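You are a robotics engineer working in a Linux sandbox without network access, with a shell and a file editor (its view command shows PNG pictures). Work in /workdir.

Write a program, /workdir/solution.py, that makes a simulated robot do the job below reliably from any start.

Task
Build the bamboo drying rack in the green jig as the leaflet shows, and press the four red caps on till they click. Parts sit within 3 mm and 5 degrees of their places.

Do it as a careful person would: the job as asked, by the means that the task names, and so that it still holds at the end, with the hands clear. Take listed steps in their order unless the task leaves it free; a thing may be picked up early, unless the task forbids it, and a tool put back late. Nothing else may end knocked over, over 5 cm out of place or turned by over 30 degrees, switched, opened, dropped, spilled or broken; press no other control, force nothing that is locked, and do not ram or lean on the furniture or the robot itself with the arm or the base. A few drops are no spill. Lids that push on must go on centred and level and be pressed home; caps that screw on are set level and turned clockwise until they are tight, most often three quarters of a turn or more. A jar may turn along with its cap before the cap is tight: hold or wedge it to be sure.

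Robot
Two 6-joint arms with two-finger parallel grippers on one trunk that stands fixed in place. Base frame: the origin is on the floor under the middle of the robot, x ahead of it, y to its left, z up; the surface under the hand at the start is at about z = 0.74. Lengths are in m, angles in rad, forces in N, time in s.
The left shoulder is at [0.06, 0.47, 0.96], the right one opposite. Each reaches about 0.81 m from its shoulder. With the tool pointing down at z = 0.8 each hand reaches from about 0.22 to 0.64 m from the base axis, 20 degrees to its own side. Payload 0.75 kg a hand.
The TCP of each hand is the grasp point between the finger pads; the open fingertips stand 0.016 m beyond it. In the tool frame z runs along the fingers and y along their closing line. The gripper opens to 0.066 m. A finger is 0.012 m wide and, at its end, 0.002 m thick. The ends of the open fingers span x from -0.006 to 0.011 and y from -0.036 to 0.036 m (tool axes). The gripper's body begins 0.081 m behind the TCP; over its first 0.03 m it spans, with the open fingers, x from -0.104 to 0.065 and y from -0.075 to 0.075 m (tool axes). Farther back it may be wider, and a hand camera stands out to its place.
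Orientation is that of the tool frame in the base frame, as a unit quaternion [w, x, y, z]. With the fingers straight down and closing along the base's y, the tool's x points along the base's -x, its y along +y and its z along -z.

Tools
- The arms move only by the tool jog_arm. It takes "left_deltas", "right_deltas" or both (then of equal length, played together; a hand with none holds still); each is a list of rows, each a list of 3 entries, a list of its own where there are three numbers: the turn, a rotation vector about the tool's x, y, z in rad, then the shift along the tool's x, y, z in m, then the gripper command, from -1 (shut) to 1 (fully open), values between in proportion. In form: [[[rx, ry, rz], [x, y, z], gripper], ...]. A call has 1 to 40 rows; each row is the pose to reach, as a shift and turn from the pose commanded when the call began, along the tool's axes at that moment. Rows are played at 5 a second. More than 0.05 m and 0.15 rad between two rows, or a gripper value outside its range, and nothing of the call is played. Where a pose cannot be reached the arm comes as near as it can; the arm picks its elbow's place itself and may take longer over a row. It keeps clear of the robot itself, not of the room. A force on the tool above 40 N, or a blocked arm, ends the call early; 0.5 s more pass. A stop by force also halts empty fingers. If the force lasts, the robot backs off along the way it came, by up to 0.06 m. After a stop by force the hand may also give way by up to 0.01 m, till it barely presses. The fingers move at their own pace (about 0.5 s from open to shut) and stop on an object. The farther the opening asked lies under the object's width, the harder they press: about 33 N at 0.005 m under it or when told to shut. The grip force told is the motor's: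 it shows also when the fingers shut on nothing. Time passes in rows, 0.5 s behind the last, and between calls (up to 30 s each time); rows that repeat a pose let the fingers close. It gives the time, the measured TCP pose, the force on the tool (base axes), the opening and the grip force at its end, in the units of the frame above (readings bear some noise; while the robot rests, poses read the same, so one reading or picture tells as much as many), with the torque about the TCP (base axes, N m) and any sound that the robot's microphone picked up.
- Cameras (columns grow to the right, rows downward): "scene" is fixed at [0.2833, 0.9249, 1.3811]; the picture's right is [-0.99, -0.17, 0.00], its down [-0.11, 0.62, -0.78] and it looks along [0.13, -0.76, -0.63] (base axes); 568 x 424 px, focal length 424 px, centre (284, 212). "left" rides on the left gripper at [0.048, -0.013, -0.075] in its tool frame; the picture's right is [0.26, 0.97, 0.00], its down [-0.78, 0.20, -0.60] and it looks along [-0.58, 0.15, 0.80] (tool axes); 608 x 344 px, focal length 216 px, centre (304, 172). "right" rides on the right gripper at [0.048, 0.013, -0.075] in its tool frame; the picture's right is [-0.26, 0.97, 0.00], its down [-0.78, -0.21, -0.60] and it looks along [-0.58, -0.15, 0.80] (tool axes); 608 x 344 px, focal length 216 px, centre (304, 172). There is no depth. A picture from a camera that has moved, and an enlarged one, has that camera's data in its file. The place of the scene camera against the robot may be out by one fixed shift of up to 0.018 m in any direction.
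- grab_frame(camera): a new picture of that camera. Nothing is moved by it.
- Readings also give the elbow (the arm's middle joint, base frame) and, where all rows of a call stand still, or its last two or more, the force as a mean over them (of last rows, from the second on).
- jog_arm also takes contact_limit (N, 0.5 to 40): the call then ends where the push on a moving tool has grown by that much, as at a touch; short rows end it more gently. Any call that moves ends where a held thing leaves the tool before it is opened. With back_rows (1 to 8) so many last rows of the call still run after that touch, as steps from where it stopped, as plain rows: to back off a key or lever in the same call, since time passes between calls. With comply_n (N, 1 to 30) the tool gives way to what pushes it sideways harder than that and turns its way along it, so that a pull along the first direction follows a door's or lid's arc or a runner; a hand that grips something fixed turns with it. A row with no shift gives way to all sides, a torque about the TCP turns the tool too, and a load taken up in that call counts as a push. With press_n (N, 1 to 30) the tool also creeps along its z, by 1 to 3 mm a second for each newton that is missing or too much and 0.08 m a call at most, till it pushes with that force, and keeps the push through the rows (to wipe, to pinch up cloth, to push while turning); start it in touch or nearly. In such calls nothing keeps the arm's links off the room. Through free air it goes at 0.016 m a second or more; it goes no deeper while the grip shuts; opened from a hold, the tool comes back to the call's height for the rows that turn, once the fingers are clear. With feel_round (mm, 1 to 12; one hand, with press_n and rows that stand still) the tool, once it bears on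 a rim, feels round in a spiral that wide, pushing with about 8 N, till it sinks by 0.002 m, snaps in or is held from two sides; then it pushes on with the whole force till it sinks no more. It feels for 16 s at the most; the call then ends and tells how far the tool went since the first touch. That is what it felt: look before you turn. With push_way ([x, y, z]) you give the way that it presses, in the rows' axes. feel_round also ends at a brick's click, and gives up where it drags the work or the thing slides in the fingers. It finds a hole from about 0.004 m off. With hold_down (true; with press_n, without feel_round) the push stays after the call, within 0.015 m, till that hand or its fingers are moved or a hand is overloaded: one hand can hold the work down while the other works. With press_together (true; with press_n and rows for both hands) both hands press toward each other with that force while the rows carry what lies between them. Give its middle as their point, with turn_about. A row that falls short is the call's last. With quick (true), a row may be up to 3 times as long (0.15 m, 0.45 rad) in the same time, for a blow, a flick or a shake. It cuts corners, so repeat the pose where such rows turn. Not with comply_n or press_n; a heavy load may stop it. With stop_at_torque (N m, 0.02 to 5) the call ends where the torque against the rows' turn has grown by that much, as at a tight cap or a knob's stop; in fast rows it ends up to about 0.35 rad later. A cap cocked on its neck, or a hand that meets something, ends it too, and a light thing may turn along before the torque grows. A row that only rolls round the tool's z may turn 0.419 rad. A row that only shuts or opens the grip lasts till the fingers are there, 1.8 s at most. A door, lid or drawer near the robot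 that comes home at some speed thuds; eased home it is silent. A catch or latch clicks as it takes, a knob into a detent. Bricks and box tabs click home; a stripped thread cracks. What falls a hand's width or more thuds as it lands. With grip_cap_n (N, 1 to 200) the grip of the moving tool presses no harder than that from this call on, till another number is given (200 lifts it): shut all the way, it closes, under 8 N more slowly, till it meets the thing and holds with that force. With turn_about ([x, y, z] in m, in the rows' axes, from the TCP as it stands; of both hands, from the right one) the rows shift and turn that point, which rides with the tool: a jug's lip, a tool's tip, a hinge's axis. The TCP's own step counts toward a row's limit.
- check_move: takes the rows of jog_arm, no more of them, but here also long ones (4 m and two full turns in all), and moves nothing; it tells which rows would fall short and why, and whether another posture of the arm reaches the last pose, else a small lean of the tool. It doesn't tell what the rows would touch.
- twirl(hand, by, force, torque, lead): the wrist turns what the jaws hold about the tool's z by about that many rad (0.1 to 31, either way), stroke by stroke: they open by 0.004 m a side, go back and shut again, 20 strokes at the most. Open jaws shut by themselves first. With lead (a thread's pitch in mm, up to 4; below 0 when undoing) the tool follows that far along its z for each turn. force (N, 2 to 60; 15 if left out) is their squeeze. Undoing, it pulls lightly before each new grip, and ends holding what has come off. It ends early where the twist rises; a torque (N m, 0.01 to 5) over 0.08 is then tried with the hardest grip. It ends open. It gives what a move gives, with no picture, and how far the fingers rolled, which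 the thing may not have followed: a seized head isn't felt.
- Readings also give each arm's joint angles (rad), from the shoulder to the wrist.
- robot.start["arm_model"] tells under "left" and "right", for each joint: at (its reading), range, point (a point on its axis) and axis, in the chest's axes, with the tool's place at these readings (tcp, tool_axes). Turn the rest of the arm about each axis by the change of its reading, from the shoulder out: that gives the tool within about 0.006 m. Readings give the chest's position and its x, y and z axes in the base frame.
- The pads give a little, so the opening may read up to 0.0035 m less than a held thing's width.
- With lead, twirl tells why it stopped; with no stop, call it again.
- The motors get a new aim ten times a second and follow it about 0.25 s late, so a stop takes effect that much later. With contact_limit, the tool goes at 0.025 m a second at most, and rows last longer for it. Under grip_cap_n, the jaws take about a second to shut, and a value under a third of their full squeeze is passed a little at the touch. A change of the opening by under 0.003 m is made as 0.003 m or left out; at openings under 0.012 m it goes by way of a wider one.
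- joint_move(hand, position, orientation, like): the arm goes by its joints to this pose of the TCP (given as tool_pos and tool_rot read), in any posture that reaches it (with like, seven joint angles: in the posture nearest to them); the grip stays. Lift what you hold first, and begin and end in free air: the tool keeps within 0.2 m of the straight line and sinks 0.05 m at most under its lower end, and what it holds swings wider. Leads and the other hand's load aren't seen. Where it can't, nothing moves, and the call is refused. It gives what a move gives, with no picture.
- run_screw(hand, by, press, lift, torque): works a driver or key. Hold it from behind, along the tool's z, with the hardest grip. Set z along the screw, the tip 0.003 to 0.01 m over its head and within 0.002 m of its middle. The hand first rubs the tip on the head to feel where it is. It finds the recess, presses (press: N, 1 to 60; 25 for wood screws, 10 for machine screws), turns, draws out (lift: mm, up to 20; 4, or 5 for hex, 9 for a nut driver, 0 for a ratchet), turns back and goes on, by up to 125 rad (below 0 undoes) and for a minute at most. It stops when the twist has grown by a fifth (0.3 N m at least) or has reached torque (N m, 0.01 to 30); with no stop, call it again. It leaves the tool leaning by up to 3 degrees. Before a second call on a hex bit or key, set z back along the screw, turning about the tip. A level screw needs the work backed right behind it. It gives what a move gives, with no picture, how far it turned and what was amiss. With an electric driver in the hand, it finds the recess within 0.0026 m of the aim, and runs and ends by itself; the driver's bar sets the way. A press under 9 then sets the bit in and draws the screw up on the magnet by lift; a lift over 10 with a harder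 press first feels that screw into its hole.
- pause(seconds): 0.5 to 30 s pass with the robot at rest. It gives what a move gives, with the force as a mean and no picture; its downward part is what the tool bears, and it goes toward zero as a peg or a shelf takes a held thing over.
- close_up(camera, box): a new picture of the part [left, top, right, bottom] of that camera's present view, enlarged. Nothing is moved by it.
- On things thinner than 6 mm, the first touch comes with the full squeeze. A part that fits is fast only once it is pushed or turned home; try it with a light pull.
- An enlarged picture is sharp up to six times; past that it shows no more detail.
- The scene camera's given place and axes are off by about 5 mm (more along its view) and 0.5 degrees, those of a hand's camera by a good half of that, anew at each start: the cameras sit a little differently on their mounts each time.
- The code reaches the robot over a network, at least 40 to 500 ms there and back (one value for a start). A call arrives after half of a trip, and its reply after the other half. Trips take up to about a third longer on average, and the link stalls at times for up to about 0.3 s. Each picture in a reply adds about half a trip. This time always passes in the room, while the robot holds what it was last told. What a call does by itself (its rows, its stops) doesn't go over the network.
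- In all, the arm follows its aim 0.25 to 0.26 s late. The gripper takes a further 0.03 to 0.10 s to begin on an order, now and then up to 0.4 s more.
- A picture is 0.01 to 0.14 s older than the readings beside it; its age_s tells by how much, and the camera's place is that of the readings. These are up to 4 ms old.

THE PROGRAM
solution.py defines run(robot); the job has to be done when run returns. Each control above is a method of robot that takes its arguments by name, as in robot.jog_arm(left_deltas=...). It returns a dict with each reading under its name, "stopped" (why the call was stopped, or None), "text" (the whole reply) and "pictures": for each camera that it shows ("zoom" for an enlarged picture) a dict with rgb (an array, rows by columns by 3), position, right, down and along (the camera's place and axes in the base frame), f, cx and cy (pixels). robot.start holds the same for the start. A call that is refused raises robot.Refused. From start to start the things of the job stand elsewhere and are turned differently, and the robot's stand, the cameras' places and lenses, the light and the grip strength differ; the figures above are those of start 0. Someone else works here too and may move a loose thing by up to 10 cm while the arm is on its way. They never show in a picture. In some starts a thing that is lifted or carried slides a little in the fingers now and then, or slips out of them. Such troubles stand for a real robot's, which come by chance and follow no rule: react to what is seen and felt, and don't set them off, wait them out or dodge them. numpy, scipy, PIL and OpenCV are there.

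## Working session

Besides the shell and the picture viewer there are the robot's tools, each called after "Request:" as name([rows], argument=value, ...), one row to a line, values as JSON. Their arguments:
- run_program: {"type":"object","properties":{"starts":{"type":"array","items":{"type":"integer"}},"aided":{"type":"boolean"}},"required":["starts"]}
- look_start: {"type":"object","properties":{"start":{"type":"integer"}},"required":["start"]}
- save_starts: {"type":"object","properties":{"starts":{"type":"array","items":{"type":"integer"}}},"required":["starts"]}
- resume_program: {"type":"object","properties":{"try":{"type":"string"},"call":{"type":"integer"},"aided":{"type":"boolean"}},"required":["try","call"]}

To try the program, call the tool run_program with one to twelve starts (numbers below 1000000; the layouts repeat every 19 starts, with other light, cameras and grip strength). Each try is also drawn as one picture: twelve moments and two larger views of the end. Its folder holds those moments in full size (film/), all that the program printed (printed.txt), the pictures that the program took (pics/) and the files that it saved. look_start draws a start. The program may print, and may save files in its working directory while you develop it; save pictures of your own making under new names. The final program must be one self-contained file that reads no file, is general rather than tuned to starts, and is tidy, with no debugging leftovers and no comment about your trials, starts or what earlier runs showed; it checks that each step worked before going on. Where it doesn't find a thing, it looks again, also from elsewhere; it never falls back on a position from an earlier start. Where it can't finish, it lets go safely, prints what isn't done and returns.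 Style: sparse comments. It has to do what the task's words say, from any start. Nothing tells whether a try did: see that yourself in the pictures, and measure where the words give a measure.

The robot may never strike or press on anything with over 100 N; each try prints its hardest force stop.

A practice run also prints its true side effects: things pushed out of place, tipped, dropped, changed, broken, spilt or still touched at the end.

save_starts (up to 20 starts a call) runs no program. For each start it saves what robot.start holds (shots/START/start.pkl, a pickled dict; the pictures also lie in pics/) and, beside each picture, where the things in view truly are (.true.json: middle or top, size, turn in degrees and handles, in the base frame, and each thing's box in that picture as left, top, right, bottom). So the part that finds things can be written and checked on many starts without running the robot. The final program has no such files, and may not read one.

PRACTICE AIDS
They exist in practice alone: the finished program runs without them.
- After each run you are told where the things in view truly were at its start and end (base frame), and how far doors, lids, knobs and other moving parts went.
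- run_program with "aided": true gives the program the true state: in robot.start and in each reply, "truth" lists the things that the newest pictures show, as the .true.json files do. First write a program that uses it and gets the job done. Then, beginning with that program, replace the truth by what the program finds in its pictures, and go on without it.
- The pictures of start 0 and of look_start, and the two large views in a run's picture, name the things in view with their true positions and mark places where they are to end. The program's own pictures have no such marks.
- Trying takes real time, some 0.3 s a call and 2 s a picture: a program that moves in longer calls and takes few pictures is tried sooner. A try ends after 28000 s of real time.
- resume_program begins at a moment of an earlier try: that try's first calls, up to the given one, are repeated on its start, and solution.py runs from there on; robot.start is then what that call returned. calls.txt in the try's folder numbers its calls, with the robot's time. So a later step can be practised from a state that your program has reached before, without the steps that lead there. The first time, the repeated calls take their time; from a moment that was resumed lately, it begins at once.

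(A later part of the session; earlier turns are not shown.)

View /workdir/pics/z.png

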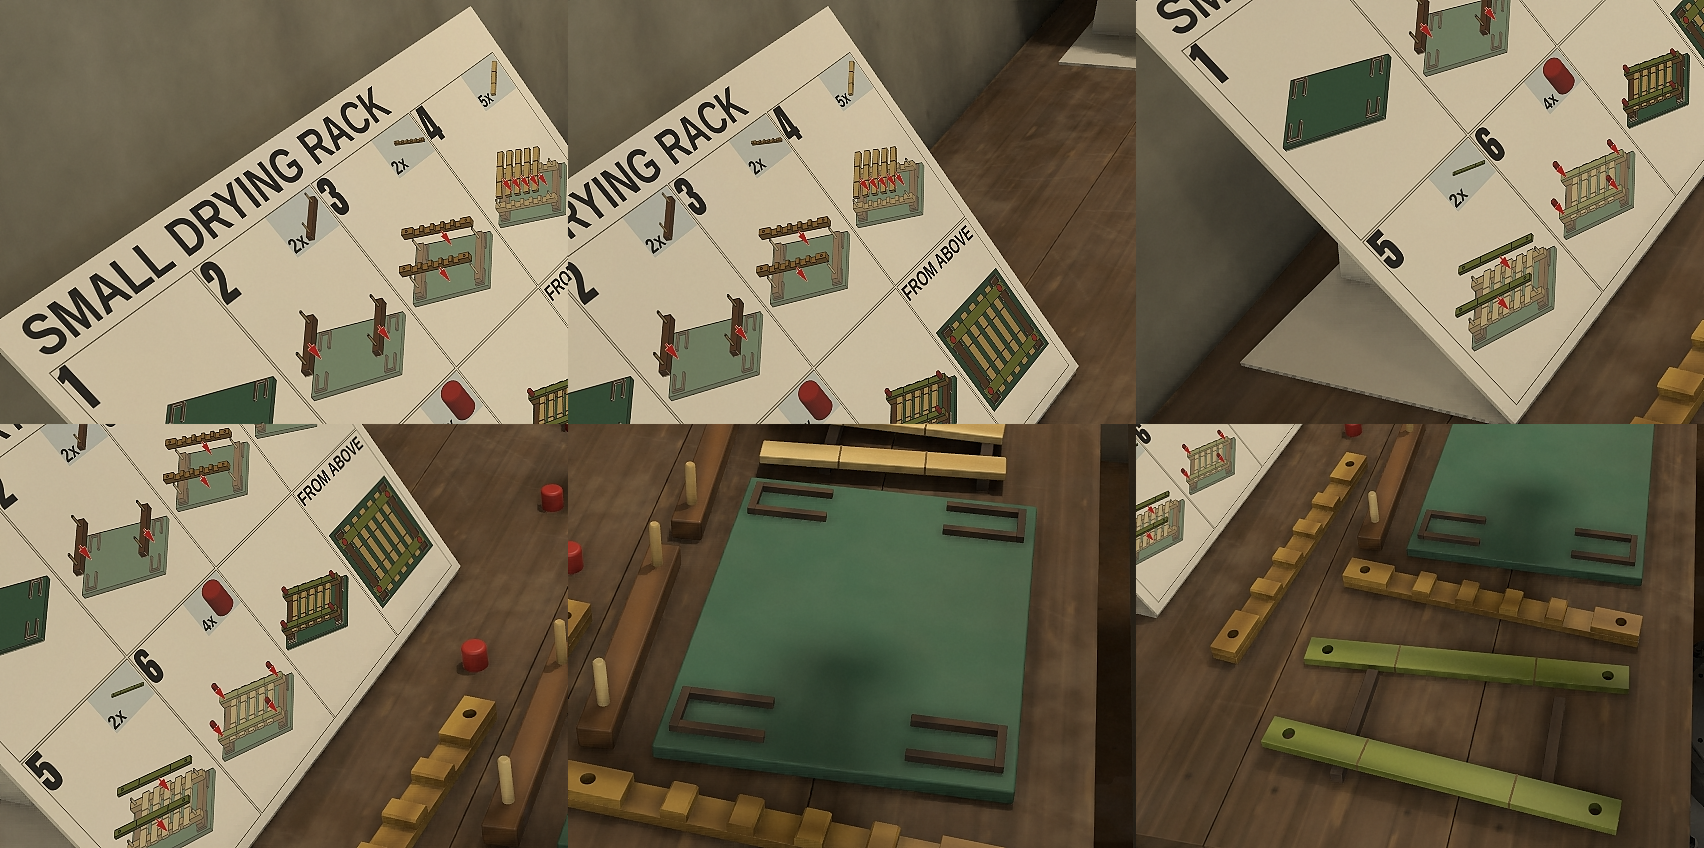

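```bash
cd /workdir; python - <<'E'
import json,pickle,numpy as np
for i in range(19):
    T={}
    for c in ('scene','left','right'):
        for t in json.load(open(f'shots/{i}/pics/000_{c}.true.json'))['things']:
            T[(t['name'],tuple(t['centre']))]=t
    d=pickle.load(open(f'shots/{i}/start.pkl','rb'))
    print('---',i,'cam',d['pictures']['scene']['position'],d['pictures']['scene']['f'],'fL',d['pictures']['left']['f'],d['pictures']['right']['f'],'L',d['left_tool_pos'],'R',d['right_tool_pos'],d['chest position'])
    for n in sorted(set(k[0] for k in T)):
        if n in('dowelled foot','notched rail','green cover strip','bamboo slat','dowel cap') :
            print('  ',n[:12],' '.join('(%.3f %.3f %.3f %s%s)'%(*t['centre'],'' if n=='dowel cap' else '%d'%t['yaw'],' T%d'%t['tilt'] if t['tilt'] else '') for k,t in T.items() if k[0]==n))
        elif i<3: print('  ',n,[ (t['centre'],t['size'],t['yaw']) for k,t in T.items() if k[0]==n])
E
```

```text
--- 0 cam [0.2833 0.9249 1.3811] 424.5 fL 216.3 216.3 L [0.3222, 0.1455, 1.0494] R [0.3791, -0.1724, 0.9909] [-0.0001, 0.0001, 0.9601]
   bamboo slat (0.373 -0.027 0.756 3) (0.378 -0.089 0.756 -2) (0.359 -0.160 0.756 3) (0.367 -0.209 0.756 1) (0.355 -0.275 0.756 -5)
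   dowel cap (0.587 0.136 0.749 ) (0.504 -0.227 0.749 ) (0.589 -0.096 0.749 ) (0.606 -0.239 0.749 )
   dowelled foo (0.515 0.218 0.767 1) (0.513 -0.012 0.767 2)
   green cover  (0.389 0.441 0.744 4) (0.388 0.553 0.756 -5)
   notched rail (0.383 0.369 0.748 -5) (0.581 0.332 0.748 -97)
   red cracker pack [([0.31, -0.375, 0.75], [0.125, 0.052, 0.02], -2.0)]
--- 1 cam [0.1292 0.1462 2.135 ] 582.5 fL 216.3 216.3 L [0.2825, 0.0573, 1.0686] R [0.3661, -0.2006, 1.0241] [0.0001, -0.0001, 0.9599]
   bamboo slat (0.392 -0.093 0.756 4) (0.405 -0.143 0.756 1) (0.366 -0.195 0.756 -2) (0.401 -0.249 0.756 7) (0.405 -0.308 0.756 -1)
   dowel cap (0.527 -0.181 0.749 ) (0.583 -0.253 0.749 ) (0.550 -0.296 0.749 ) (0.643 -0.180 0.749 )
   dowelled foo (0.644 0.194 0.767 -27) (0.591 -0.060 0.767 -33)
   green cover  (0.435 0.437 0.756 0) (0.537 0.509 0.755 -8 T4)
   notched rail (0.428 0.322 0.748 -1) (0.498 0.378 0.748 3)
   red cracker pack [([0.36, -0.425, 0.75], [0.125, 0.052, 0.02], -2.0)]
--- 2 cam [ 0.1051 -0.7234  1.8338] 582.5 fL 216.3 216.3 L [0.3801, 0.172, 0.9735] R [0.3255, -0.1352, 0.9892] [0.0001, 0.0, 0.9599]
   bamboo slat (0.422 0.023 0.756 -4) (0.416 -0.039 0.756 1) (0.385 -0.092 0.756 2) (0.424 -0.154 0.756 6) (0.424 -0.212 0.756 -4)
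   dowel cap (0.620 0.076 0.749 ) (0.452 -0.287 0.749 ) (0.559 -0.191 0.749 ) (0.574 0.101 0.749 )
   dowelled foo (0.599 0.233 0.767 171) (0.682 -0.181 0.767 3)
   green cover  (0.435 0.537 0.756 0) (0.436 0.579 0.756 -1)
   notched rail (0.468 0.417 0.748 -5) (0.409 0.479 0.748 -4)
   red cracker pack [([0.36, -0.325, 0.75], [0.125, 0.052, 0.02], -2.0)]
--- 3 cam [0.3154 0.89   1.4135] 415.3 fL 216.3 216.3 L [0.3432, 0.0786, 0.9994] R [0.3672, -0.1988, 1.0135] [-0.0001, -0.0001, 0.9601]
   bamboo slat (0.397 -0.097 0.756 2) (0.405 -0.146 0.756 0) (0.429 -0.201 0.756 -5) (0.392 -0.266 0.756 -1) (0.405 -0.308 0.756 0)
   dowel cap (0.533 -0.328 0.749 ) (0.327 -0.367 0.749 ) (0.571 -0.195 0.749 ) (0.427 -0.351 0.749 )
   dowelled foo (0.596 0.170 0.767 180) (0.610 -0.051 0.767 34)
   green cover  (0.436 0.432 0.756 4) (0.404 0.532 0.744 0)
   notched rail (0.474 0.316 0.748 -7) (0.405 0.377 0.748 1)
--- 4 cam [-0.0595  0.8636  1.4332] 474.7 fL 216.3 216.3 L [0.4608, 0.3053, 1.0033] R [0.3414, -0.0866, 0.9764] [0.0001, -0.0, 0.9601]
   bamboo slat (0.397 0.100 0.756 -1) (0.380 0.057 0.756 0) (0.421 0.005 0.756 -5) (0.387 -0.063 0.756 -2) (0.397 -0.124 0.756 2)
   dowel cap (0.533 0.082 0.749 ) (0.583 -0.139 0.749 ) (0.561 0.295 0.749 ) (0.602 -0.017 0.749 )
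   dowelled foo (0.622 0.372 0.767 -3) (0.602 0.133 0.767 6)
   green cover  (0.469 0.644 0.756 0) (0.435 0.693 0.756 0)
   notched rail (0.477 0.518 0.748 7) (0.447 0.585 0.748 -1)
--- 5 cam [0.2611 0.8419 1.4263] 402.3 fL 216.3 216.3 L [0.3435, 0.0779, 0.9752] R [0.3182, -0.1539, 1.0554] [-0.0001, -0.0001, 0.9601]
   bamboo slat (0.423 -0.100 0.756 1) (0.403 -0.153 0.756 1) (0.404 -0.212 0.756 0) (0.414 -0.269 0.756 0) (0.435 -0.338 0.753 15 T5)
   dowel cap (0.645 -0.111 0.749 ) (0.392 -0.050 0.749 ) (0.659 0.112 0.749 ) (0.620 -0.290 0.749 )
   dowelled foo (0.589 0.156 0.767 -17) (0.578 -0.110 0.767 -10)
   green cover  (0.430 0.439 0.756 2) (0.402 0.495 0.756 4)
   notched rail (0.444 0.327 0.748 0) (0.447 0.371 0.748 0)
--- 6 cam [ 0.1764 -0.4754  1.5793] 425.3 fL 216.3 216.3 L [0.3203, 0.1488, 1.0532] R [0.3735, -0.1838, 0.9741] [-0.0001, -0.0, 0.96]
   bamboo slat (0.399 -0.028 0.754 -3 T6) (0.360 -0.077 0.756 -2) (0.469 -0.154 0.752 3 T5) (0.359 -0.216 0.756 -1) (0.438 -0.287 0.752 -4 T50)
   dowel cap (0.619 -0.077 0.749 ) (0.492 -0.225 0.749 ) (0.610 0.075 0.749 ) (0.627 -0.026 0.749 )
   dowelled foo (0.510 0.135 0.767 10) (0.601 0.265 0.767 165)
   green cover  (0.415 0.469 0.756 1) (0.419 0.538 0.756 11)
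   notched rail (0.394 0.365 0.748 0) (0.383 0.417 0.748 1)
--- 7 cam [ 0.1797 -0.7414  1.4269] 535.3 fL 216.3 216.3 L [0.3341, 0.1144, 1.0454] R [0.3755, -0.2916, 1.0383] [-0.0, 0.0, 0.96]
   bamboo slat (0.392 -0.091 0.756 6) (0.404 -0.148 0.756 -1) (0.405 -0.200 0.756 0) (0.364 -0.247 0.754 1 T6) (0.446 -0.301 0.754 0 T6)
   dowel cap (0.639 -0.241 0.749 ) (0.534 -0.162 0.749 ) (0.539 -0.370 0.749 ) (0.671 -0.097 0.749 )
   dowelled foo (0.614 0.130 0.767 167) (0.713 -0.276 0.767 -4)
   green cover  (0.435 0.437 0.756 0) (0.466 0.535 0.744 0)
   notched rail (0.442 0.322 0.748 -1) (0.420 0.385 0.748 5)
--- 8 cam [-0.3831 -0.5547  2.147 ] 582.5 fL 216.3 216.3 L [0.394, 0.3944, 1.0236] R [0.3509, -0.0297, 0.9973] [-0.0001, -0.0001, 0.9601]
   bamboo slat (0.405 0.108 0.756 0) (0.405 0.054 0.756 0) (0.405 0.000 0.756 0) (0.391 -0.055 0.756 7) (0.405 -0.108 0.756 0)
   dowel cap (0.404 0.146 0.749 ) (0.323 -0.162 0.749 ) (0.548 -0.170 0.749 )
   dowelled foo (0.629 0.348 0.767 4) (0.578 0.003 0.767 28)
   green cover  (0.433 0.648 0.756 1) (0.469 0.726 0.750 0 T33)
   notched rail (0.469 0.520 0.748 6) (0.460 0.575 0.748 0)
--- 9 cam [ 0.1643 -0.6854  1.4182] 498.8 fL 216.3 216.3 L [0.3344, 0.1119, 1.0441] R [0.3148, -0.1606, 1.0778] [-0.0001, 0.0002, 0.96]
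   bamboo slat (0.385 -0.090 0.756 -1) (0.408 -0.146 0.756 1) (0.408 -0.201 0.756 1) (0.403 -0.254 0.756 4) (0.463 -0.307 0.756 4 T7)
   dowel cap (0.666 -0.322 0.749 ) (0.543 0.113 0.749 ) (0.544 -0.225 0.749 ) (0.626 -0.261 0.749 )
   dowelled foo (0.618 0.140 0.767 21) (0.618 -0.098 0.767 18)
   green cover  (0.435 0.437 0.756 0) (0.436 0.485 0.756 4)
   notched rail (0.494 0.330 0.748 -1) (0.453 0.390 0.748 3)
--- 10 cam [ 0.2141 -0.4407  1.6373] 393.8 fL 216.3 216.3 L [0.3167, 0.1567, 1.0458] R [0.3317, -0.1188, 1.051] [-0.0002, -0.0, 0.96]
   bamboo slat (0.422 -0.057 0.756 0) (0.405 -0.096 0.756 0) (0.388 -0.153 0.756 2) (0.410 -0.204 0.756 -5) (0.417 -0.298 0.751 -7 T17)
   dowel cap (0.382 -0.015 0.749 ) (0.570 -0.191 0.749 ) (0.619 -0.119 0.749 ) (0.627 -0.227 0.749 )
   dowelled foo (0.449 0.424 0.767 99) (0.564 -0.044 0.767 -8)
   green cover  (0.466 0.493 0.756 4) (0.411 0.581 0.751 8 T41)
   notched rail (0.412 0.361 0.748 1) (0.637 0.349 0.748 89)
--- 11 cam [ 0.206  -0.3858  1.658 ] 395.8 fL 216.3 216.3 L [0.3798, 0.1711, 0.9837] R [0.3292, -0.1263, 0.9834] [-0.0002, 0.0, 0.9599]
   bamboo slat (0.405 -0.092 0.756 0) (0.386 -0.149 0.756 5) (0.405 -0.200 0.756 0) (0.402 -0.266 0.756 0) (0.380 -0.312 0.756 2)
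   dowel cap (0.628 -0.124 0.749 ) (0.470 -0.050 0.749 ) (0.583 -0.199 0.749 ) (0.597 -0.263 0.749 )
   dowelled foo (0.633 0.240 0.767 -175) (0.563 0.126 0.767 180)
   green cover  (0.435 0.437 0.756 0) (0.436 0.491 0.756 4)
   notched rail (0.410 0.320 0.748 -3) (0.410 0.380 0.748 -5)
--- 12 cam [ 0.046  -0.5877  1.929 ] 582.5 fL 216.3 216.3 L [0.3619, 0.2083, 1.0345] R [0.2743, -0.0891, 1.0777] [0.0001, -0.0001, 0.96]
   bamboo slat (0.418 -0.073 0.756 1) (0.463 -0.132 0.756 -3 T7) (0.398 -0.191 0.756 -8) (0.408 -0.251 0.756 -2) (0.424 -0.297 0.756 -2)
   dowel cap (0.599 -0.032 0.749 ) (0.593 -0.140 0.749 ) (0.556 -0.301 0.749 ) (0.564 -0.344 0.749 )
   dowelled foo (0.567 0.186 0.767 -3) (0.637 0.260 0.767 -174)
   green cover  (0.467 0.434 0.756 4) (0.435 0.493 0.756 0)
   notched rail (0.417 0.329 0.748 0) (0.415 0.371 0.748 0)
--- 13 cam [0.1917 0.7011 1.6347] 403.7 fL 216.3 216.3 L [0.2804, 0.0684, 1.0507] R [0.3922, -0.2649, 0.9947] [-0.0001, 0.0001, 0.96]
   bamboo slat (0.391 -0.036 0.756 -5) (0.405 -0.096 0.756 0) (0.420 -0.159 0.756 -2) (0.480 -0.204 0.755 1 T7) (0.405 -0.258 0.756 0)
   dowel cap (0.563 -0.009 0.749 ) (0.543 -0.070 0.749 ) (0.639 -0.272 0.749 ) (0.553 -0.156 0.749 )
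   dowelled foo (0.612 0.151 0.767 -29) (0.462 -0.304 0.767 87)
   green cover  (0.436 0.493 0.756 -1) (0.507 0.557 0.756 -8 T5)
   notched rail (0.414 0.362 0.748 4) (0.405 0.424 0.748 -2)
--- 14 cam [ 0.024  -0.5627  1.946 ] 582.5 fL 216.3 216.3 L [0.3327, 0.1191, 1.0435] R [0.3616, -0.2084, 0.978] [-0.0, 0.0, 0.9599]
   bamboo slat (0.405 -0.092 0.756 0) (0.432 -0.154 0.756 -1) (0.515 -0.204 0.753 -2 T5) (0.383 -0.251 0.756 2) (0.368 -0.340 0.750 0 T35)
   dowel cap (0.745 -0.265 0.749 ) (0.675 -0.294 0.749 ) (0.546 0.016 0.749 ) (0.584 -0.247 0.749 )
   dowelled foo (0.601 0.177 0.767 8) (0.596 -0.067 0.767 -1)
   green cover  (0.435 0.440 0.756 5) (0.435 0.493 0.756 0)
   notched rail (0.426 0.308 0.748 -1) (0.509 0.367 0.748 -175)
--- 15 cam [-0.0924  1.2549  1.5733] 582.5 fL 216.3 216.3 L [0.4257, 0.3169, 1.0598] R [0.2798, -0.0689, 1.0731] [-0.0001, 0.0001, 0.9601]
   bamboo slat (0.398 0.113 0.756 -5) (0.415 0.051 0.756 0) (0.413 0.003 0.756 2) (0.408 -0.064 0.756 2) (0.379 -0.125 0.756 -6)
   dowel cap (0.557 0.132 0.749 ) (0.513 -0.167 0.749 ) (0.707 0.145 0.749 ) (0.546 0.054 0.749 )
   dowelled foo (0.602 0.366 0.767 162) (0.607 0.035 0.767 -5)
   green cover  (0.436 0.642 0.756 -3) (0.440 0.727 0.750 0 T31)
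   notched rail (0.441 0.520 0.748 6) (0.458 0.588 0.748 1)
--- 16 cam [ 0.0587 -0.782   1.7472] 581.4 fL 216.3 216.3 L [0.3098, 0.1699, 1.0554] R [0.377, -0.1784, 0.9913] [0.0001, -0.0001, 0.96]
   bamboo slat (0.374 -0.036 0.756 -6) (0.357 -0.087 0.756 0) (0.371 -0.145 0.756 1) (0.346 -0.190 0.756 -2) (0.352 -0.275 0.756 -11)
   dowel cap (0.620 -0.026 0.749 ) (0.616 -0.156 0.749 ) (0.503 -0.185 0.749 ) (0.554 -0.211 0.749 )
   dowelled foo (0.566 0.323 0.767 -168) (0.542 -0.035 0.767 2)
   green cover  (0.388 0.486 0.756 0) (0.475 0.547 0.756 2 T5)
   notched rail (0.364 0.387 0.748 0) (0.340 0.439 0.748 3)
--- 17 cam [ 0.0797 -0.222   1.6732] 449.4 fL 216.3 216.3 L [0.4222, 0.383, 0.9991] R [0.3488, -0.0479, 1.008] [-0.0001, 0.0002, 0.9599]
   bamboo slat (0.405 0.116 0.756 8) (0.414 0.053 0.756 -6) (0.463 -0.003 0.756 2 T7) (0.397 -0.061 0.756 -4) (0.385 -0.120 0.756 -1)
   dowel cap (0.535 -0.161 0.749 ) (0.596 -0.185 0.749 ) (0.596 -0.032 0.749 )
   dowelled foo (0.618 0.421 0.767 -4) (0.626 0.146 0.767 1)
   green cover  (0.436 0.643 0.756 1) (0.468 0.703 0.756 0)
   notched rail (0.439 0.500 0.748 -2) (0.461 0.576 0.748 -6)
--- 18 cam [-0.0396 -0.5767  1.9414] 582.5 fL 216.3 216.3 L [0.3387, 0.0981, 1.0151] R [0.3599, -0.2122, 1.0657] [-0.0, -0.0001, 0.9601]
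   bamboo slat (0.439 -0.039 0.756 -6) (0.441 -0.092 0.756 2) (0.449 -0.149 0.756 2) (0.479 -0.202 0.756 0) (0.470 -0.267 0.756 1)
   dowel cap (0.653 0.089 0.749 ) (0.630 -0.321 0.749 ) (0.639 -0.372 0.749 ) (0.716 -0.189 0.749 )
   dowelled foo (0.679 0.225 0.767 -9) (0.609 -0.055 0.767 -4)
   green cover  (0.482 0.470 0.756 -4) (0.511 0.584 0.744 -6)
   notched rail (0.455 0.362 0.748 -5) (0.480 0.417 0.748 -1)
```

Request:
look_start(start=9)

```text
t: 0.0
left_tool_pos: [0.3344, 0.1119, 1.0441]
left_tool_rot: [-0.004, 0.002, 1.0, 0.006]
left_wrist_force: [0.0, -0.1, -0.7]
left_wrist_torque: [0.01, -0.01, 0.0]
left_finger_gap: 0.0661
left_grasp_force: 0.1
left_joint angles: [0.916, 0.335, 0.0, 1.169, 0.0, 1.653, 0.913]
left_elbow: [0.1541, 0.347, 1.224]
right_tool_pos: [0.3148, -0.1606, 1.0778]
right_tool_rot: [-0.004, -0.002, 1.0, -0.006]
right_wrist_force: [-0.6, 0.0, 0.5]
right_wrist_torque: [-0.01, 0.0, 0.0]
right_finger_gap: 0.0661
right_grasp_force: 0.1
right_joint angles: [0.883, 0.155, 0.0, 1.314, -0.002, 1.686, 0.878]
right_elbow: [0.127, -0.3891, 1.2469]
chest position: [-0.0001, 0.0002, 0.96]
chest axes: [[1.0, 0.0004, 0.0], [-0.0004, 1.0, 0.0], [0.0, 0.0, 1.0]]
pictures: runs/003_start9/pics/000_scene.png, runs/003_start9/pics/000_right.png, runs/003_start9/pics/000_left.png
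```

```bash
cd /workdir; python - <<'E'
from PIL import Image
o=Image.new('RGB',(1136+608,848))
o.paste(Image.open('runs/003_start9/pics/000_scene.png').resize((1136,848),Image.LANCZOS),(0,0))
o.paste(Image.open('shots/9/pics/000_left.png'),(1136,0))
o.paste(Image.open('shots/9/pics/000_right.png'),(1136,400))
o.save('pics/a.png')
E
```

```text
(no output)
```

View /workdir/pics/a.png

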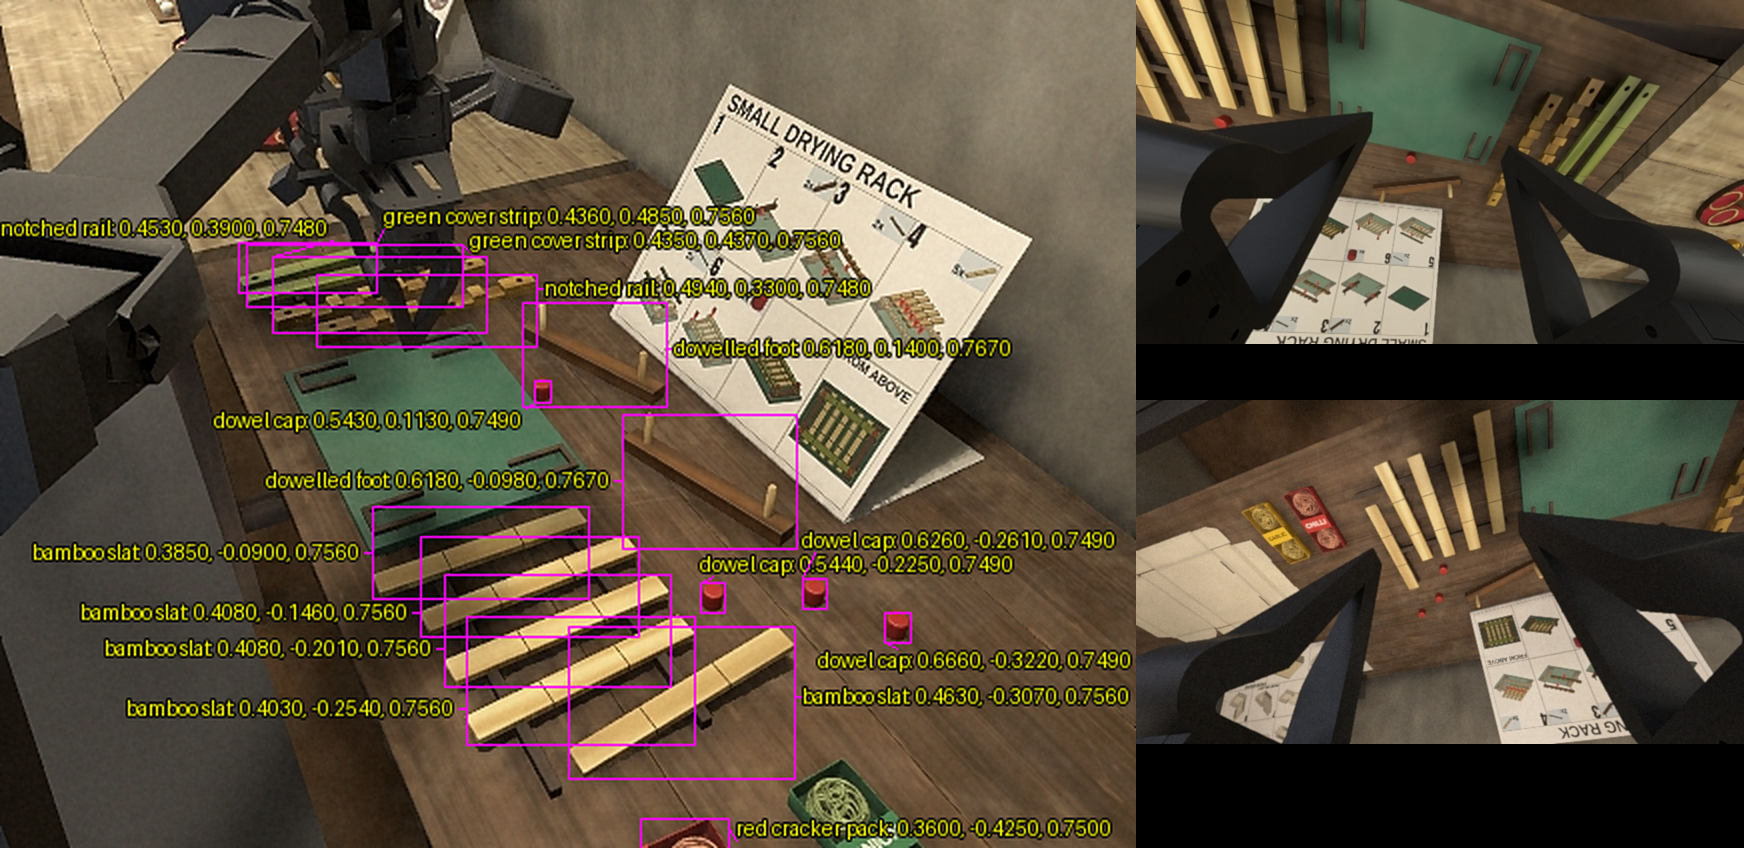

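```bash
mkdir -p /workdir/dev; cd /workdir; cat > solution.py <<'E'
import numpy as np, pickle, os, sys, time
from scipy.spatial.transform import Rotation as Rot
np.set_printoptions(precision=4,suppress=True,linewidth=200)
def q2R(q): return Rot.from_quat([q[1],q[2],q[3],q[0]]).as_matrix()
DOWN=np.diag([-1.,1,-1])
def Rz(a): return Rot.from_rotvec([0,0,a]).as_matrix()
def Ry(a): return Rot.from_rotvec([0,a,0]).as_matrix()
def run(robot):
    print(os.getcwd(), sys.version, os.cpu_count(), [a for a in dir(robot) if a[0]!='_'])
    s=robot.start
    cmd={h:(np.array(s[h+'_tool_pos']),q2R(s[h+'_tool_rot'])) for h in('left','right')}
    log=[]
    def move(h,p,R,g=1,hold=0,show=False,**k):
        p0,R0=cmd[h]; p=np.array(p,float)
        rv=Rot.from_matrix(R0.T@R).as_rotvec(); d=R0.T@(p-p0)
        n=int(max(1,np.ceil(np.linalg.norm(d)/0.03),np.ceil(np.linalg.norm(rv)/0.12)))
        rows=[[(rv*i/n).tolist(),(d*i/n).tolist(),g] for i in range(1,n+1)]
        rows+=[rows[-1]]*hold
        r=robot.jog_arm(**{h+'_deltas':rows},**k)
        cmd[h]=(p,R)
        e=np.array(r[h+'_tool_pos'])-p; er=Rot.from_matrix(q2R(r[h+'_tool_rot'])@R.T).as_rotvec()
        print('t',r['t'],h,'cmd',p,'err mm',e*1e3,'deg',np.degrees(er),'F',r[h+'_wrist_force'],r['stopped'],list(r['pictures']))
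        if show: print(r['text'])
        return r
    def shot(h,box=None):
        r=robot.grab_frame(camera=h) if box is None else robot.close_up(camera=h,box=box)
        return r
    r=move('right',[0.35,-0.3,1.0],DOWN,show=True)
    r=robot.grab_frame(camera='left'); print(r['text'],r.keys())
    r=move('left',[0.36,0.15,0.92],DOWN@np.eye(3))
    shot('left')
    r=move('left',[0.33,0.15,0.95],Ry(0.6)@DOWN)
    shot('left')
    for b in ([0,0,304,172],[304,0,608,172],[0,172,304,344],[304,172,608,344]): shot('left',b)
    p=np.array([0.36,0.15,0.88])
    move('left',p,DOWN)
    for ax in range(3):
        for k in [1,1,1,1,1,1,1,1,-1,-1,-1,-1,-1,-1,-1,-1]:
            p[ax]+=0.001*k
            move('left',p,DOWN)
    r=robot.pause(seconds=2); print(r['text'])
    print(robot.check_move(left_deltas=[[[0,0,0],[-0.3,0,0],1]])['text'])
    shot('scene')
E
```

```text
(no output)
```

Request:
run_program(starts=[0])

```text
start 0: the program ran to its end; ended at 49 s after 62 calls; force stops 0; side effects: none; picture: runs/004_start0/film.png
truly, at the start (base frame, m): dowelled foot middle [0.515, 0.218, 0.767], turned 1.0 degrees; notched rail middle [0.383, 0.369, 0.748], turned -5.0 degrees; green cover strip middle [0.389, 0.441, 0.744], turned 4.0 degrees; dowelled foot middle [0.513, -0.012, 0.767], turned 2.0 degrees; notched rail middle [0.581, 0.332, 0.748], turned -97.0 degrees; green cover strip middle [0.388, 0.553, 0.756], turned -5.0 degrees; bamboo slat middle [0.373, -0.027, 0.756], turned 3.0 degrees; bamboo slat middle [0.378, -0.089, 0.756], turned -2.0 degrees; bamboo slat middle [0.359, -0.16, 0.756], turned 3.0 degrees; bamboo slat middle [0.367, -0.209, 0.756], turned 1.0 degrees; bamboo slat middle [0.355, -0.275, 0.756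], turned -5.0 degrees; dowel cap middle [0.587, 0.136, 0.749], turned 10.0 degrees; dowel cap middle [0.504, -0.227, 0.749], turned -56.0 degrees; dowel cap middle [0.589, -0.096, 0.749], turned -69.0 degrees; dowel cap middle [0.606, -0.239, 0.749], turned -107.0 degrees; red cracker pack middle [0.31, -0.375, 0.75], turned -2.0 degrees
truly, at the end (base frame, m): dowelled foot middle [0.515, 0.218, 0.767], turned 1.0 degrees; notched rail middle [0.383, 0.369, 0.748], turned -5.0 degrees; green cover strip middle [0.389, 0.441, 0.744], turned 4.0 degrees; dowelled foot middle [0.513, -0.012, 0.767], turned 2.0 degrees; notched rail middle [0.581, 0.332, 0.748], turned -97.0 degrees; green cover strip middle [0.388, 0.553, 0.756], turned -5.0 degrees; bamboo slat middle [0.373, -0.027, 0.756], turned 3.0 degrees; bamboo slat middle [0.378, -0.089, 0.756], turned -2.0 degrees; bamboo slat middle [0.359, -0.16, 0.756], turned 3.0 degrees; bamboo slat middle [0.367, -0.209, 0.756], turned 1.0 degrees; bamboo slat middle [0.355, -0.275, 0.756], turned -5.0 degrees; dowel cap middle [0.587, 0.136, 0.749], turned 10.0 degrees; dowel cap middle [0.504, -0.227, 0.749], turned -56.0 degrees; dowel cap middle [0.589, -0.096, 0.749], turned -69.0 degrees; dowel cap middle [0.606, -0.239, 0.749], turned -107.0 degrees; red cracker pack middle [0.31, -0.375, 0.75], turned -2.0 degrees
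 -4.1] deg [0.4584 0.6875 0.3438] F [-2.4, 2.9, -2.5] None []
t 36.5 left cmd [0.36  0.15  0.884] err mm [-0.7  2.4 -4.9] deg [0.4584 0.8021 0.3438] F [-1.1, 0.6, -2.6] None []
t 37.4 left cmd [0.36  0.15  0.885] err mm [-1.1  2.2 -5.7] deg [0.4584 0.8021 0.3438] F [-1.5, 1.6, -2.9] None []
t 38.2 left cmd [0.36  0.15  0.886] err mm [-0.7  1.3 -5.4] deg [0.4584 0.8021 0.3438] F [-1.9, 2.4, -3.1] None []
t 39.0 left cmd [0.36  0.15  0.887] err mm [-0.6  1.2 -6.2] deg [0.4584 0.8021 0.3438] F [0.6, 0.5, -2.4] None []
t 39.9 left cmd [0.36  0.15  0.888] err mm [-0.9  1.4 -7. ] deg [0.5729 0.8021 0.3438] F [0.2, 0.8, -3.7] None []
t 40.7 left cmd [0.36  0.15  0.887] err mm [-0.5  1.1 -4.9] deg [0.4584 0.8021 0.3438] F [1.0, 0.3, -1.6] None []
t 41.5 left cmd [0.36  0.15  0.886] err mm [-0.5  1.  -3.8] deg [0.4584 0.8021 0.3438] F [1.1, -0.6, -0.8] None []
t 42.3 left cmd [0.36  0.15  0.885] err mm [-0.1  0.6 -2.8] deg [0.3438 0.6875 0.2292] F [2.1, -2.3, 0.3] None []
t 43.1 left cmd [0.36  0.15  0.884] err mm [ 0.   0.3 -1.9] deg [0.3438 0.5729 0.3438] F [2.1, -1.5, 0.2] None []
t 43.9 left cmd [0.36  0.15  0.883] err mm [ 0.1  0.1 -0.9] deg [0.3438 0.4584 0.3438] F [0.3, 1.6, 0.2] None []
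t 44.7 left cmd [0.36  0.15  0.882] err mm [ 0.6 -0.4  0.1] deg [0.2292 0.3438 0.3438] F [1.1, 0.0, 0.6] None []
t 45.5 left cmd [0.36  0.15  0.881] err mm [ 1.  -0.7  1.1] deg [0.     0.3438 0.3438] F [1.6, -0.3, 1.4] None []
t 46.3 left cmd [0.36 0.15 0.88] err mm [ 1.6 -1.3  2. ] deg [-0.1146  0.2292  0.3438] F [2.1, -1.7, 2.9] None []
t: 48.9
left_tool_pos: [0.3614, 0.1489, 0.8816]
left_tool_rot: [-0.002, -0.003, 1.0, -0.001]
left_wrist_force: [2.1, -1.8, 1.4]
left_mean force: [1.95, -1.89, 1.71]
left_wrist_torque: [0.11, 0.17, -0.01]
left_finger_gap: 0.066
left_grasp_force: 0.1
left_joint angles: [0.815, 0.398, 0.0, 1.628, 0.005, 1.117, 0.817]
left_elbow: [0.1768, 0.3451, 1.2128]
right_tool_pos: [0.3488, -0.2995, 0.9986]
right_tool_rot: [0.0, 0.001, 1.0, 0.001]
right_wrist_force: [1.2, 0.7, -0.7]
right_mean force: [1.26, 0.68, -0.16]
right_wrist_torque: [-0.04, 0.03, 0.01]
right_finger_gap: 0.066
right_grasp_force: 0.0
right_joint angles: [0.532, -0.058, 0.0, 1.845, 0.002, 1.354, 0.534]
right_elbow: [0.097, -0.4481, 1.2631]
chest position: [-0.0001, 0.0001, 0.9601]
chest axes: [[1.0, 0.0, 0.0], [0.0, 1.0, 0.0], [0.0, 0.0, 1.0]]
left hand would fall short: row 1 (row 1: the arm is stretched; short by 0.102 m and 0.0 rad; no clear posture reaches the last pose from here)
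```

```bash
cd /workdir; head -62 runs/004_start0/printed.txt | cut -c1-170 | sed 's/None \[\]//' | grep -v -E '^(chest|right_|left_el|left_f|left_g)'; ls runs/004_start0/pics runs/004_start0/film
```

```text
/workdir/runs/004_start0 3.13.15 (main, Aug  5 2026, 12:25:43) [GCC 15.3.0] 2 ['Refused', 'start']
t 1.6 right cmd [ 0.35 -0.3   1.  ] err mm [ 0.5  1.5 -2.4] deg [-0.1146  0.2292 -0.1146] F [7.3, 3.4, 2.1] 
t: 1.6
left_tool_pos: [0.3221, 0.1456, 1.0493]
left_tool_rot: [-0.005, 0.001, 1.0, 0.007]
left_wrist_force: [0.7, -2.3, 1.9]
left_wrist_torque: [0.08, -0.01, -0.01]
left_joint angles: [0.892, 0.209, 0.0, 1.337, 0.0, 1.613, 0.888]
right joints allow a turn about the tool's z of: [2.443, -3.491]
taken dict_keys(['stopped', 'text', 'taken', 'pictures'])
t 3.3 left cmd [0.36 0.15 0.92] err mm [ 0.6 -2.   7.2] deg [-0.4584 -0.3438  0.2292] F [-0.2, -0.3, 3.0] 
t 5.1 left cmd [0.33 0.15 0.95] err mm [0.7 0.6 0.4] deg [ 0.0756 -0.4415 -0.1433] F [-8.0, 5.0, -2.0] 
t 7.4 left cmd [0.36 0.15 0.88] err mm [ 0.2 -0.7 -6.4] deg [0.5729 1.1459 0.3438] F [5.5, -5.6, -1.5] 
t 8.2 left cmd [0.361 0.15  0.88 ] err mm [-0.5 -0.5 -6.4] deg [0.5729 1.0313 0.2292] F [5.0, -5.2, -0.6] 
t 9.0 left cmd [0.362 0.15  0.88 ] err mm [-1.5 -0.5 -6.3] deg [0.5729 1.0313 0.2292] F [3.6, -4.3, -1.6] 
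t 9.8 left cmd [0.363 0.15  0.88 ] err mm [-2.4 -0.5 -6.1] deg [0.5729 0.9167 0.2292] F [-1.5, 1.3, -2.1] 
t 10.6 left cmd [0.364 0.15  0.88 ] err mm [-2.5  0.2 -6. ] deg [0.5729 0.9167 0.3438] F [0.9, -0.5, -1.4] 
t 11.4 left cmd [0.365 0.15  0.88 ] err mm [-2.9  0.5 -5.8] deg [0.4584 0.9167 0.3438] F [-1.3, 1.4, -3.2] 
t 12.2 left cmd [0.366 0.15  0.88 ] err mm [-3.1  0.8 -5.2] deg [0.4584 0.9167 0.3438] F [-3.1, 3.0, -3.2] 
t 13.2 left cmd [0.367 0.15  0.88 ] err mm [-2.8  0.1 -4.1] deg [0.3438 0.6875 0.3438] F [-4.7, 3.3, -3.2] 
t 14.0 left cmd [0.368 0.15  0.88 ] err mm [-2.7  0.6 -3.3] deg [0.3438 0.6875 0.3438] F [-3.1, 3.0, -2.2] 
t 14.8 left cmd [0.367 0.15  0.88 ] err mm [-1.6  0.6 -3.2] deg [0.3438 0.6875 0.3438] F [-2.3, 2.6, -2.3] 
t 15.6 left cmd [0.366 0.15  0.88 ] err mm [-0.5  0.5 -3. ] deg [0.3438 0.5729 0.3438] F [-1.7, 0.5, -2.7] 
t 16.4 left cmd [0.365 0.15  0.88 ] err mm [ 0.5  0.5 -3. ] deg [0.3438 0.5729 0.3438] F [2.1, -4.1, -0.4] 
t 17.2 left cmd [0.364 0.15  0.88 ] err mm [ 1.5  0.6 -3. ] deg [0.3438 0.5729 0.3438] F [3.8, -3.3, 0.4] 
t 18.0 left cmd [0.363 0.15  0.88 ] err mm [ 1.5  0.6 -3.3] deg [0.4584 0.6875 0.3438] F [4.8, -4.2, -0.9] 
t 18.8 left cmd [0.362 0.15  0.88 ] err mm [ 1.8  0.4 -3.7] deg [0.4584 0.8021 0.3438] F [6.0, -5.5, -0.8] 
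t 19.6 left cmd [0.361 0.15  0.88 ] err mm [ 1.6  0.2 -4.6] deg [0.4584 0.8021 0.3438] F [5.6, -5.9, -1.4] 
t 20.4 left cmd [0.36 0.15 0.88] err mm [ 1.4  0.6 -5.5] deg [0.5729 0.9167 0.3438] F [5.9, -6.5, -1.6] 
t 21.2 left cmd [0.36  0.151 0.88 ] err mm [ 0.9  0.3 -5.9] deg [0.5729 1.0313 0.3438] F [7.0, -6.1, -0.8] 
t 22.0 left cmd [0.36  0.152 0.88 ] err mm [ 0.6 -0.4 -6.4] deg [0.5729 0.9167 0.3438] F [6.4, -6.6, -1.2] 
t 22.8 left cmd [0.36  0.153 0.88 ] err mm [ 0.  -0.7 -5.6] deg [0.5729 0.9167 0.3438] F [6.2, -6.4, -1.1] 
t 23.6 left cmd [0.36  0.154 0.88 ] err mm [ 0.  -1.6 -5.6] deg [0.5729 0.9167 0.3438] F [5.9, -5.8, -1.3] 
t 24.4 left cmd [0.36  0.155 0.88 ] err mm [-0.4 -2.2 -5.9] deg [0.6875 0.9167 0.3438] F [6.6, -6.4, -1.6] 
t 25.2 left cmd [0.36  0.156 0.88 ] err mm [-0.8 -1.9 -6.3] deg [0.5729 0.9167 0.2292] F [6.6, -7.4, -0.6] 
t 26.0 left cmd [0.36  0.157 0.88 ] err mm [-0.6 -1.7 -6.2] deg [0.5729 0.9167 0.2292] F [6.5, -7.2, -1.6] 
t 26.8 left cmd [0.36  0.158 0.88 ] err mm [-0.3 -2.2 -6. ] deg [0.5729 0.9167 0.2292] F [6.1, -7.6, -1.7] 
t 27.6 left cmd [0.36  0.157 0.88 ] err mm [-0.4 -1.  -6. ] deg [0.5729 0.9167 0.2292] F [6.0, -6.3, -2.0] 
t 28.4 left cmd [0.36  0.156 0.88 ] err mm [-0.5  0.1 -5.9] deg [0.5729 0.9167 0.2292] F [6.2, -6.5, -1.6] 
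t 29.2 left cmd [0.36  0.155 0.88 ] err mm [-0.5  1.1 -5.8] deg [0.5729 0.9167 0.2292] F [3.4, -3.6, -1.6] 
t 30.1 left cmd [0.36  0.154 0.88 ] err mm [-0.5  2.1 -5.7] deg [0.5729 0.9167 0.3438] F [2.3, -1.0, -1.8] 
t 30.9 left cmd [0.36  0.153 0.88 ] err mm [-1.5  2.  -5.6] deg [0.5729 0.8021 0.3438] F [0.8, 0.4, -1.6] 
t 31.7 left cmd [0.36  0.152 0.88 ] err mm [-0.9  1.9 -4.2] deg [0.3438 0.6875 0.3438] F [-2.7, 2.3, -2.9] 
t 32.5 left cmd [0.36  0.151 0.88 ] err mm [-1.2  2.4 -4. ] deg [0.3438 0.6875 0.3438] F [-2.2, 3.4, -2.4] 
t 33.3 left cmd [0.36 0.15 0.88] err mm [-0.4  2.  -2.7] deg [0.3438 0.4584 0.3438] F [-2.7, 2.6, -2.4] 
t 34.1 left cmd [0.36  0.15  0.881] err mm [-0.7  2.2 -3.5] deg [0.3438 0.5729 0.3438] F [-2.0, 2.6, -1.8] 
t 34.9 left cmd [0.36  0.15  0.882] err mm [-1.   2.3 -4.4] deg [0.3438 0.6875 0.3438] F [-1.2, 1.3, -2.2] 
t 35.8 left cmd [0.36  0.15  0.883] err mm [-0.6  2.2 -4.1] deg [0.4584 0.6875 0.3438] F [-2.4, 2.9, -2.5] 
t 36.5 left cmd [0.36  0.15  0.884] err mm [-0.7  2.4 -4.9] deg [0.4584 0.8021 0.3438] F [-1.1, 0.6, -2.6] 
runs/004_start0/film:
00_0s.png
01_5s.png
02_11s.png
03_16s.png
04_22s.png
05_28s.png
06_28s.png
07_33s.png
08_39s.png
09_45s.png
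10_49s.png
11_49s.png

runs/004_start0/pics:
000_left.json
000_left.png
000_right.json
000_right.png
000_scene.json
000_scene.png
002_left.json
002_left.png
004_left.json
004_left.png
007_left.json
007_left.png
008_zoom.json
008_zoom.png
009_zoom.json
009_zoom.png
010_zoom.json
010_zoom.png
011_zoom.json
011_zoom.png
070_scene.json
070_scene.png
```

```bash
cd /workdir; cat > dev/mont.py <<'E'
import sys
from PIL import Image, ImageDraw
def mont(fs,out,cols=3,scale=1.0):
    ims=[Image.open(f).convert('RGB') for f in fs]
    W=int(max(i.size[0] for i in ims)*scale);H=int(max(i.size[1] for i in ims)*scale)
    rows=(len(ims)+cols-1)//cols
    o=Image.new('RGB',(W*min(cols,len(ims)),H*rows))
    for j,(im,f) in enumerate(zip(ims,fs)):
        if scale!=1: im=im.resize((int(im.size[0]*scale),int(im.size[1]*scale)),Image.LANCZOS)
        ImageDraw.Draw(im).text((3,3),f.split('/')[-1][:-4],fill=(0,255,255))
        o.paste(im,((j%cols)*W,(j//cols)*H))
    o.save(out)
if __name__=='__main__':
    mont(sys.argv[3:],'/workdir/pics/a.png',int(sys.argv[1]),float(sys.argv[2]))
E
cd runs/004_start0/pics; python /workdir/dev/mont.py 3 1 004_left.png 007_left.png 070_scene.png 008_zoom.png 009_zoom.png 010_zoom.png
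```

```text
(no output)
```

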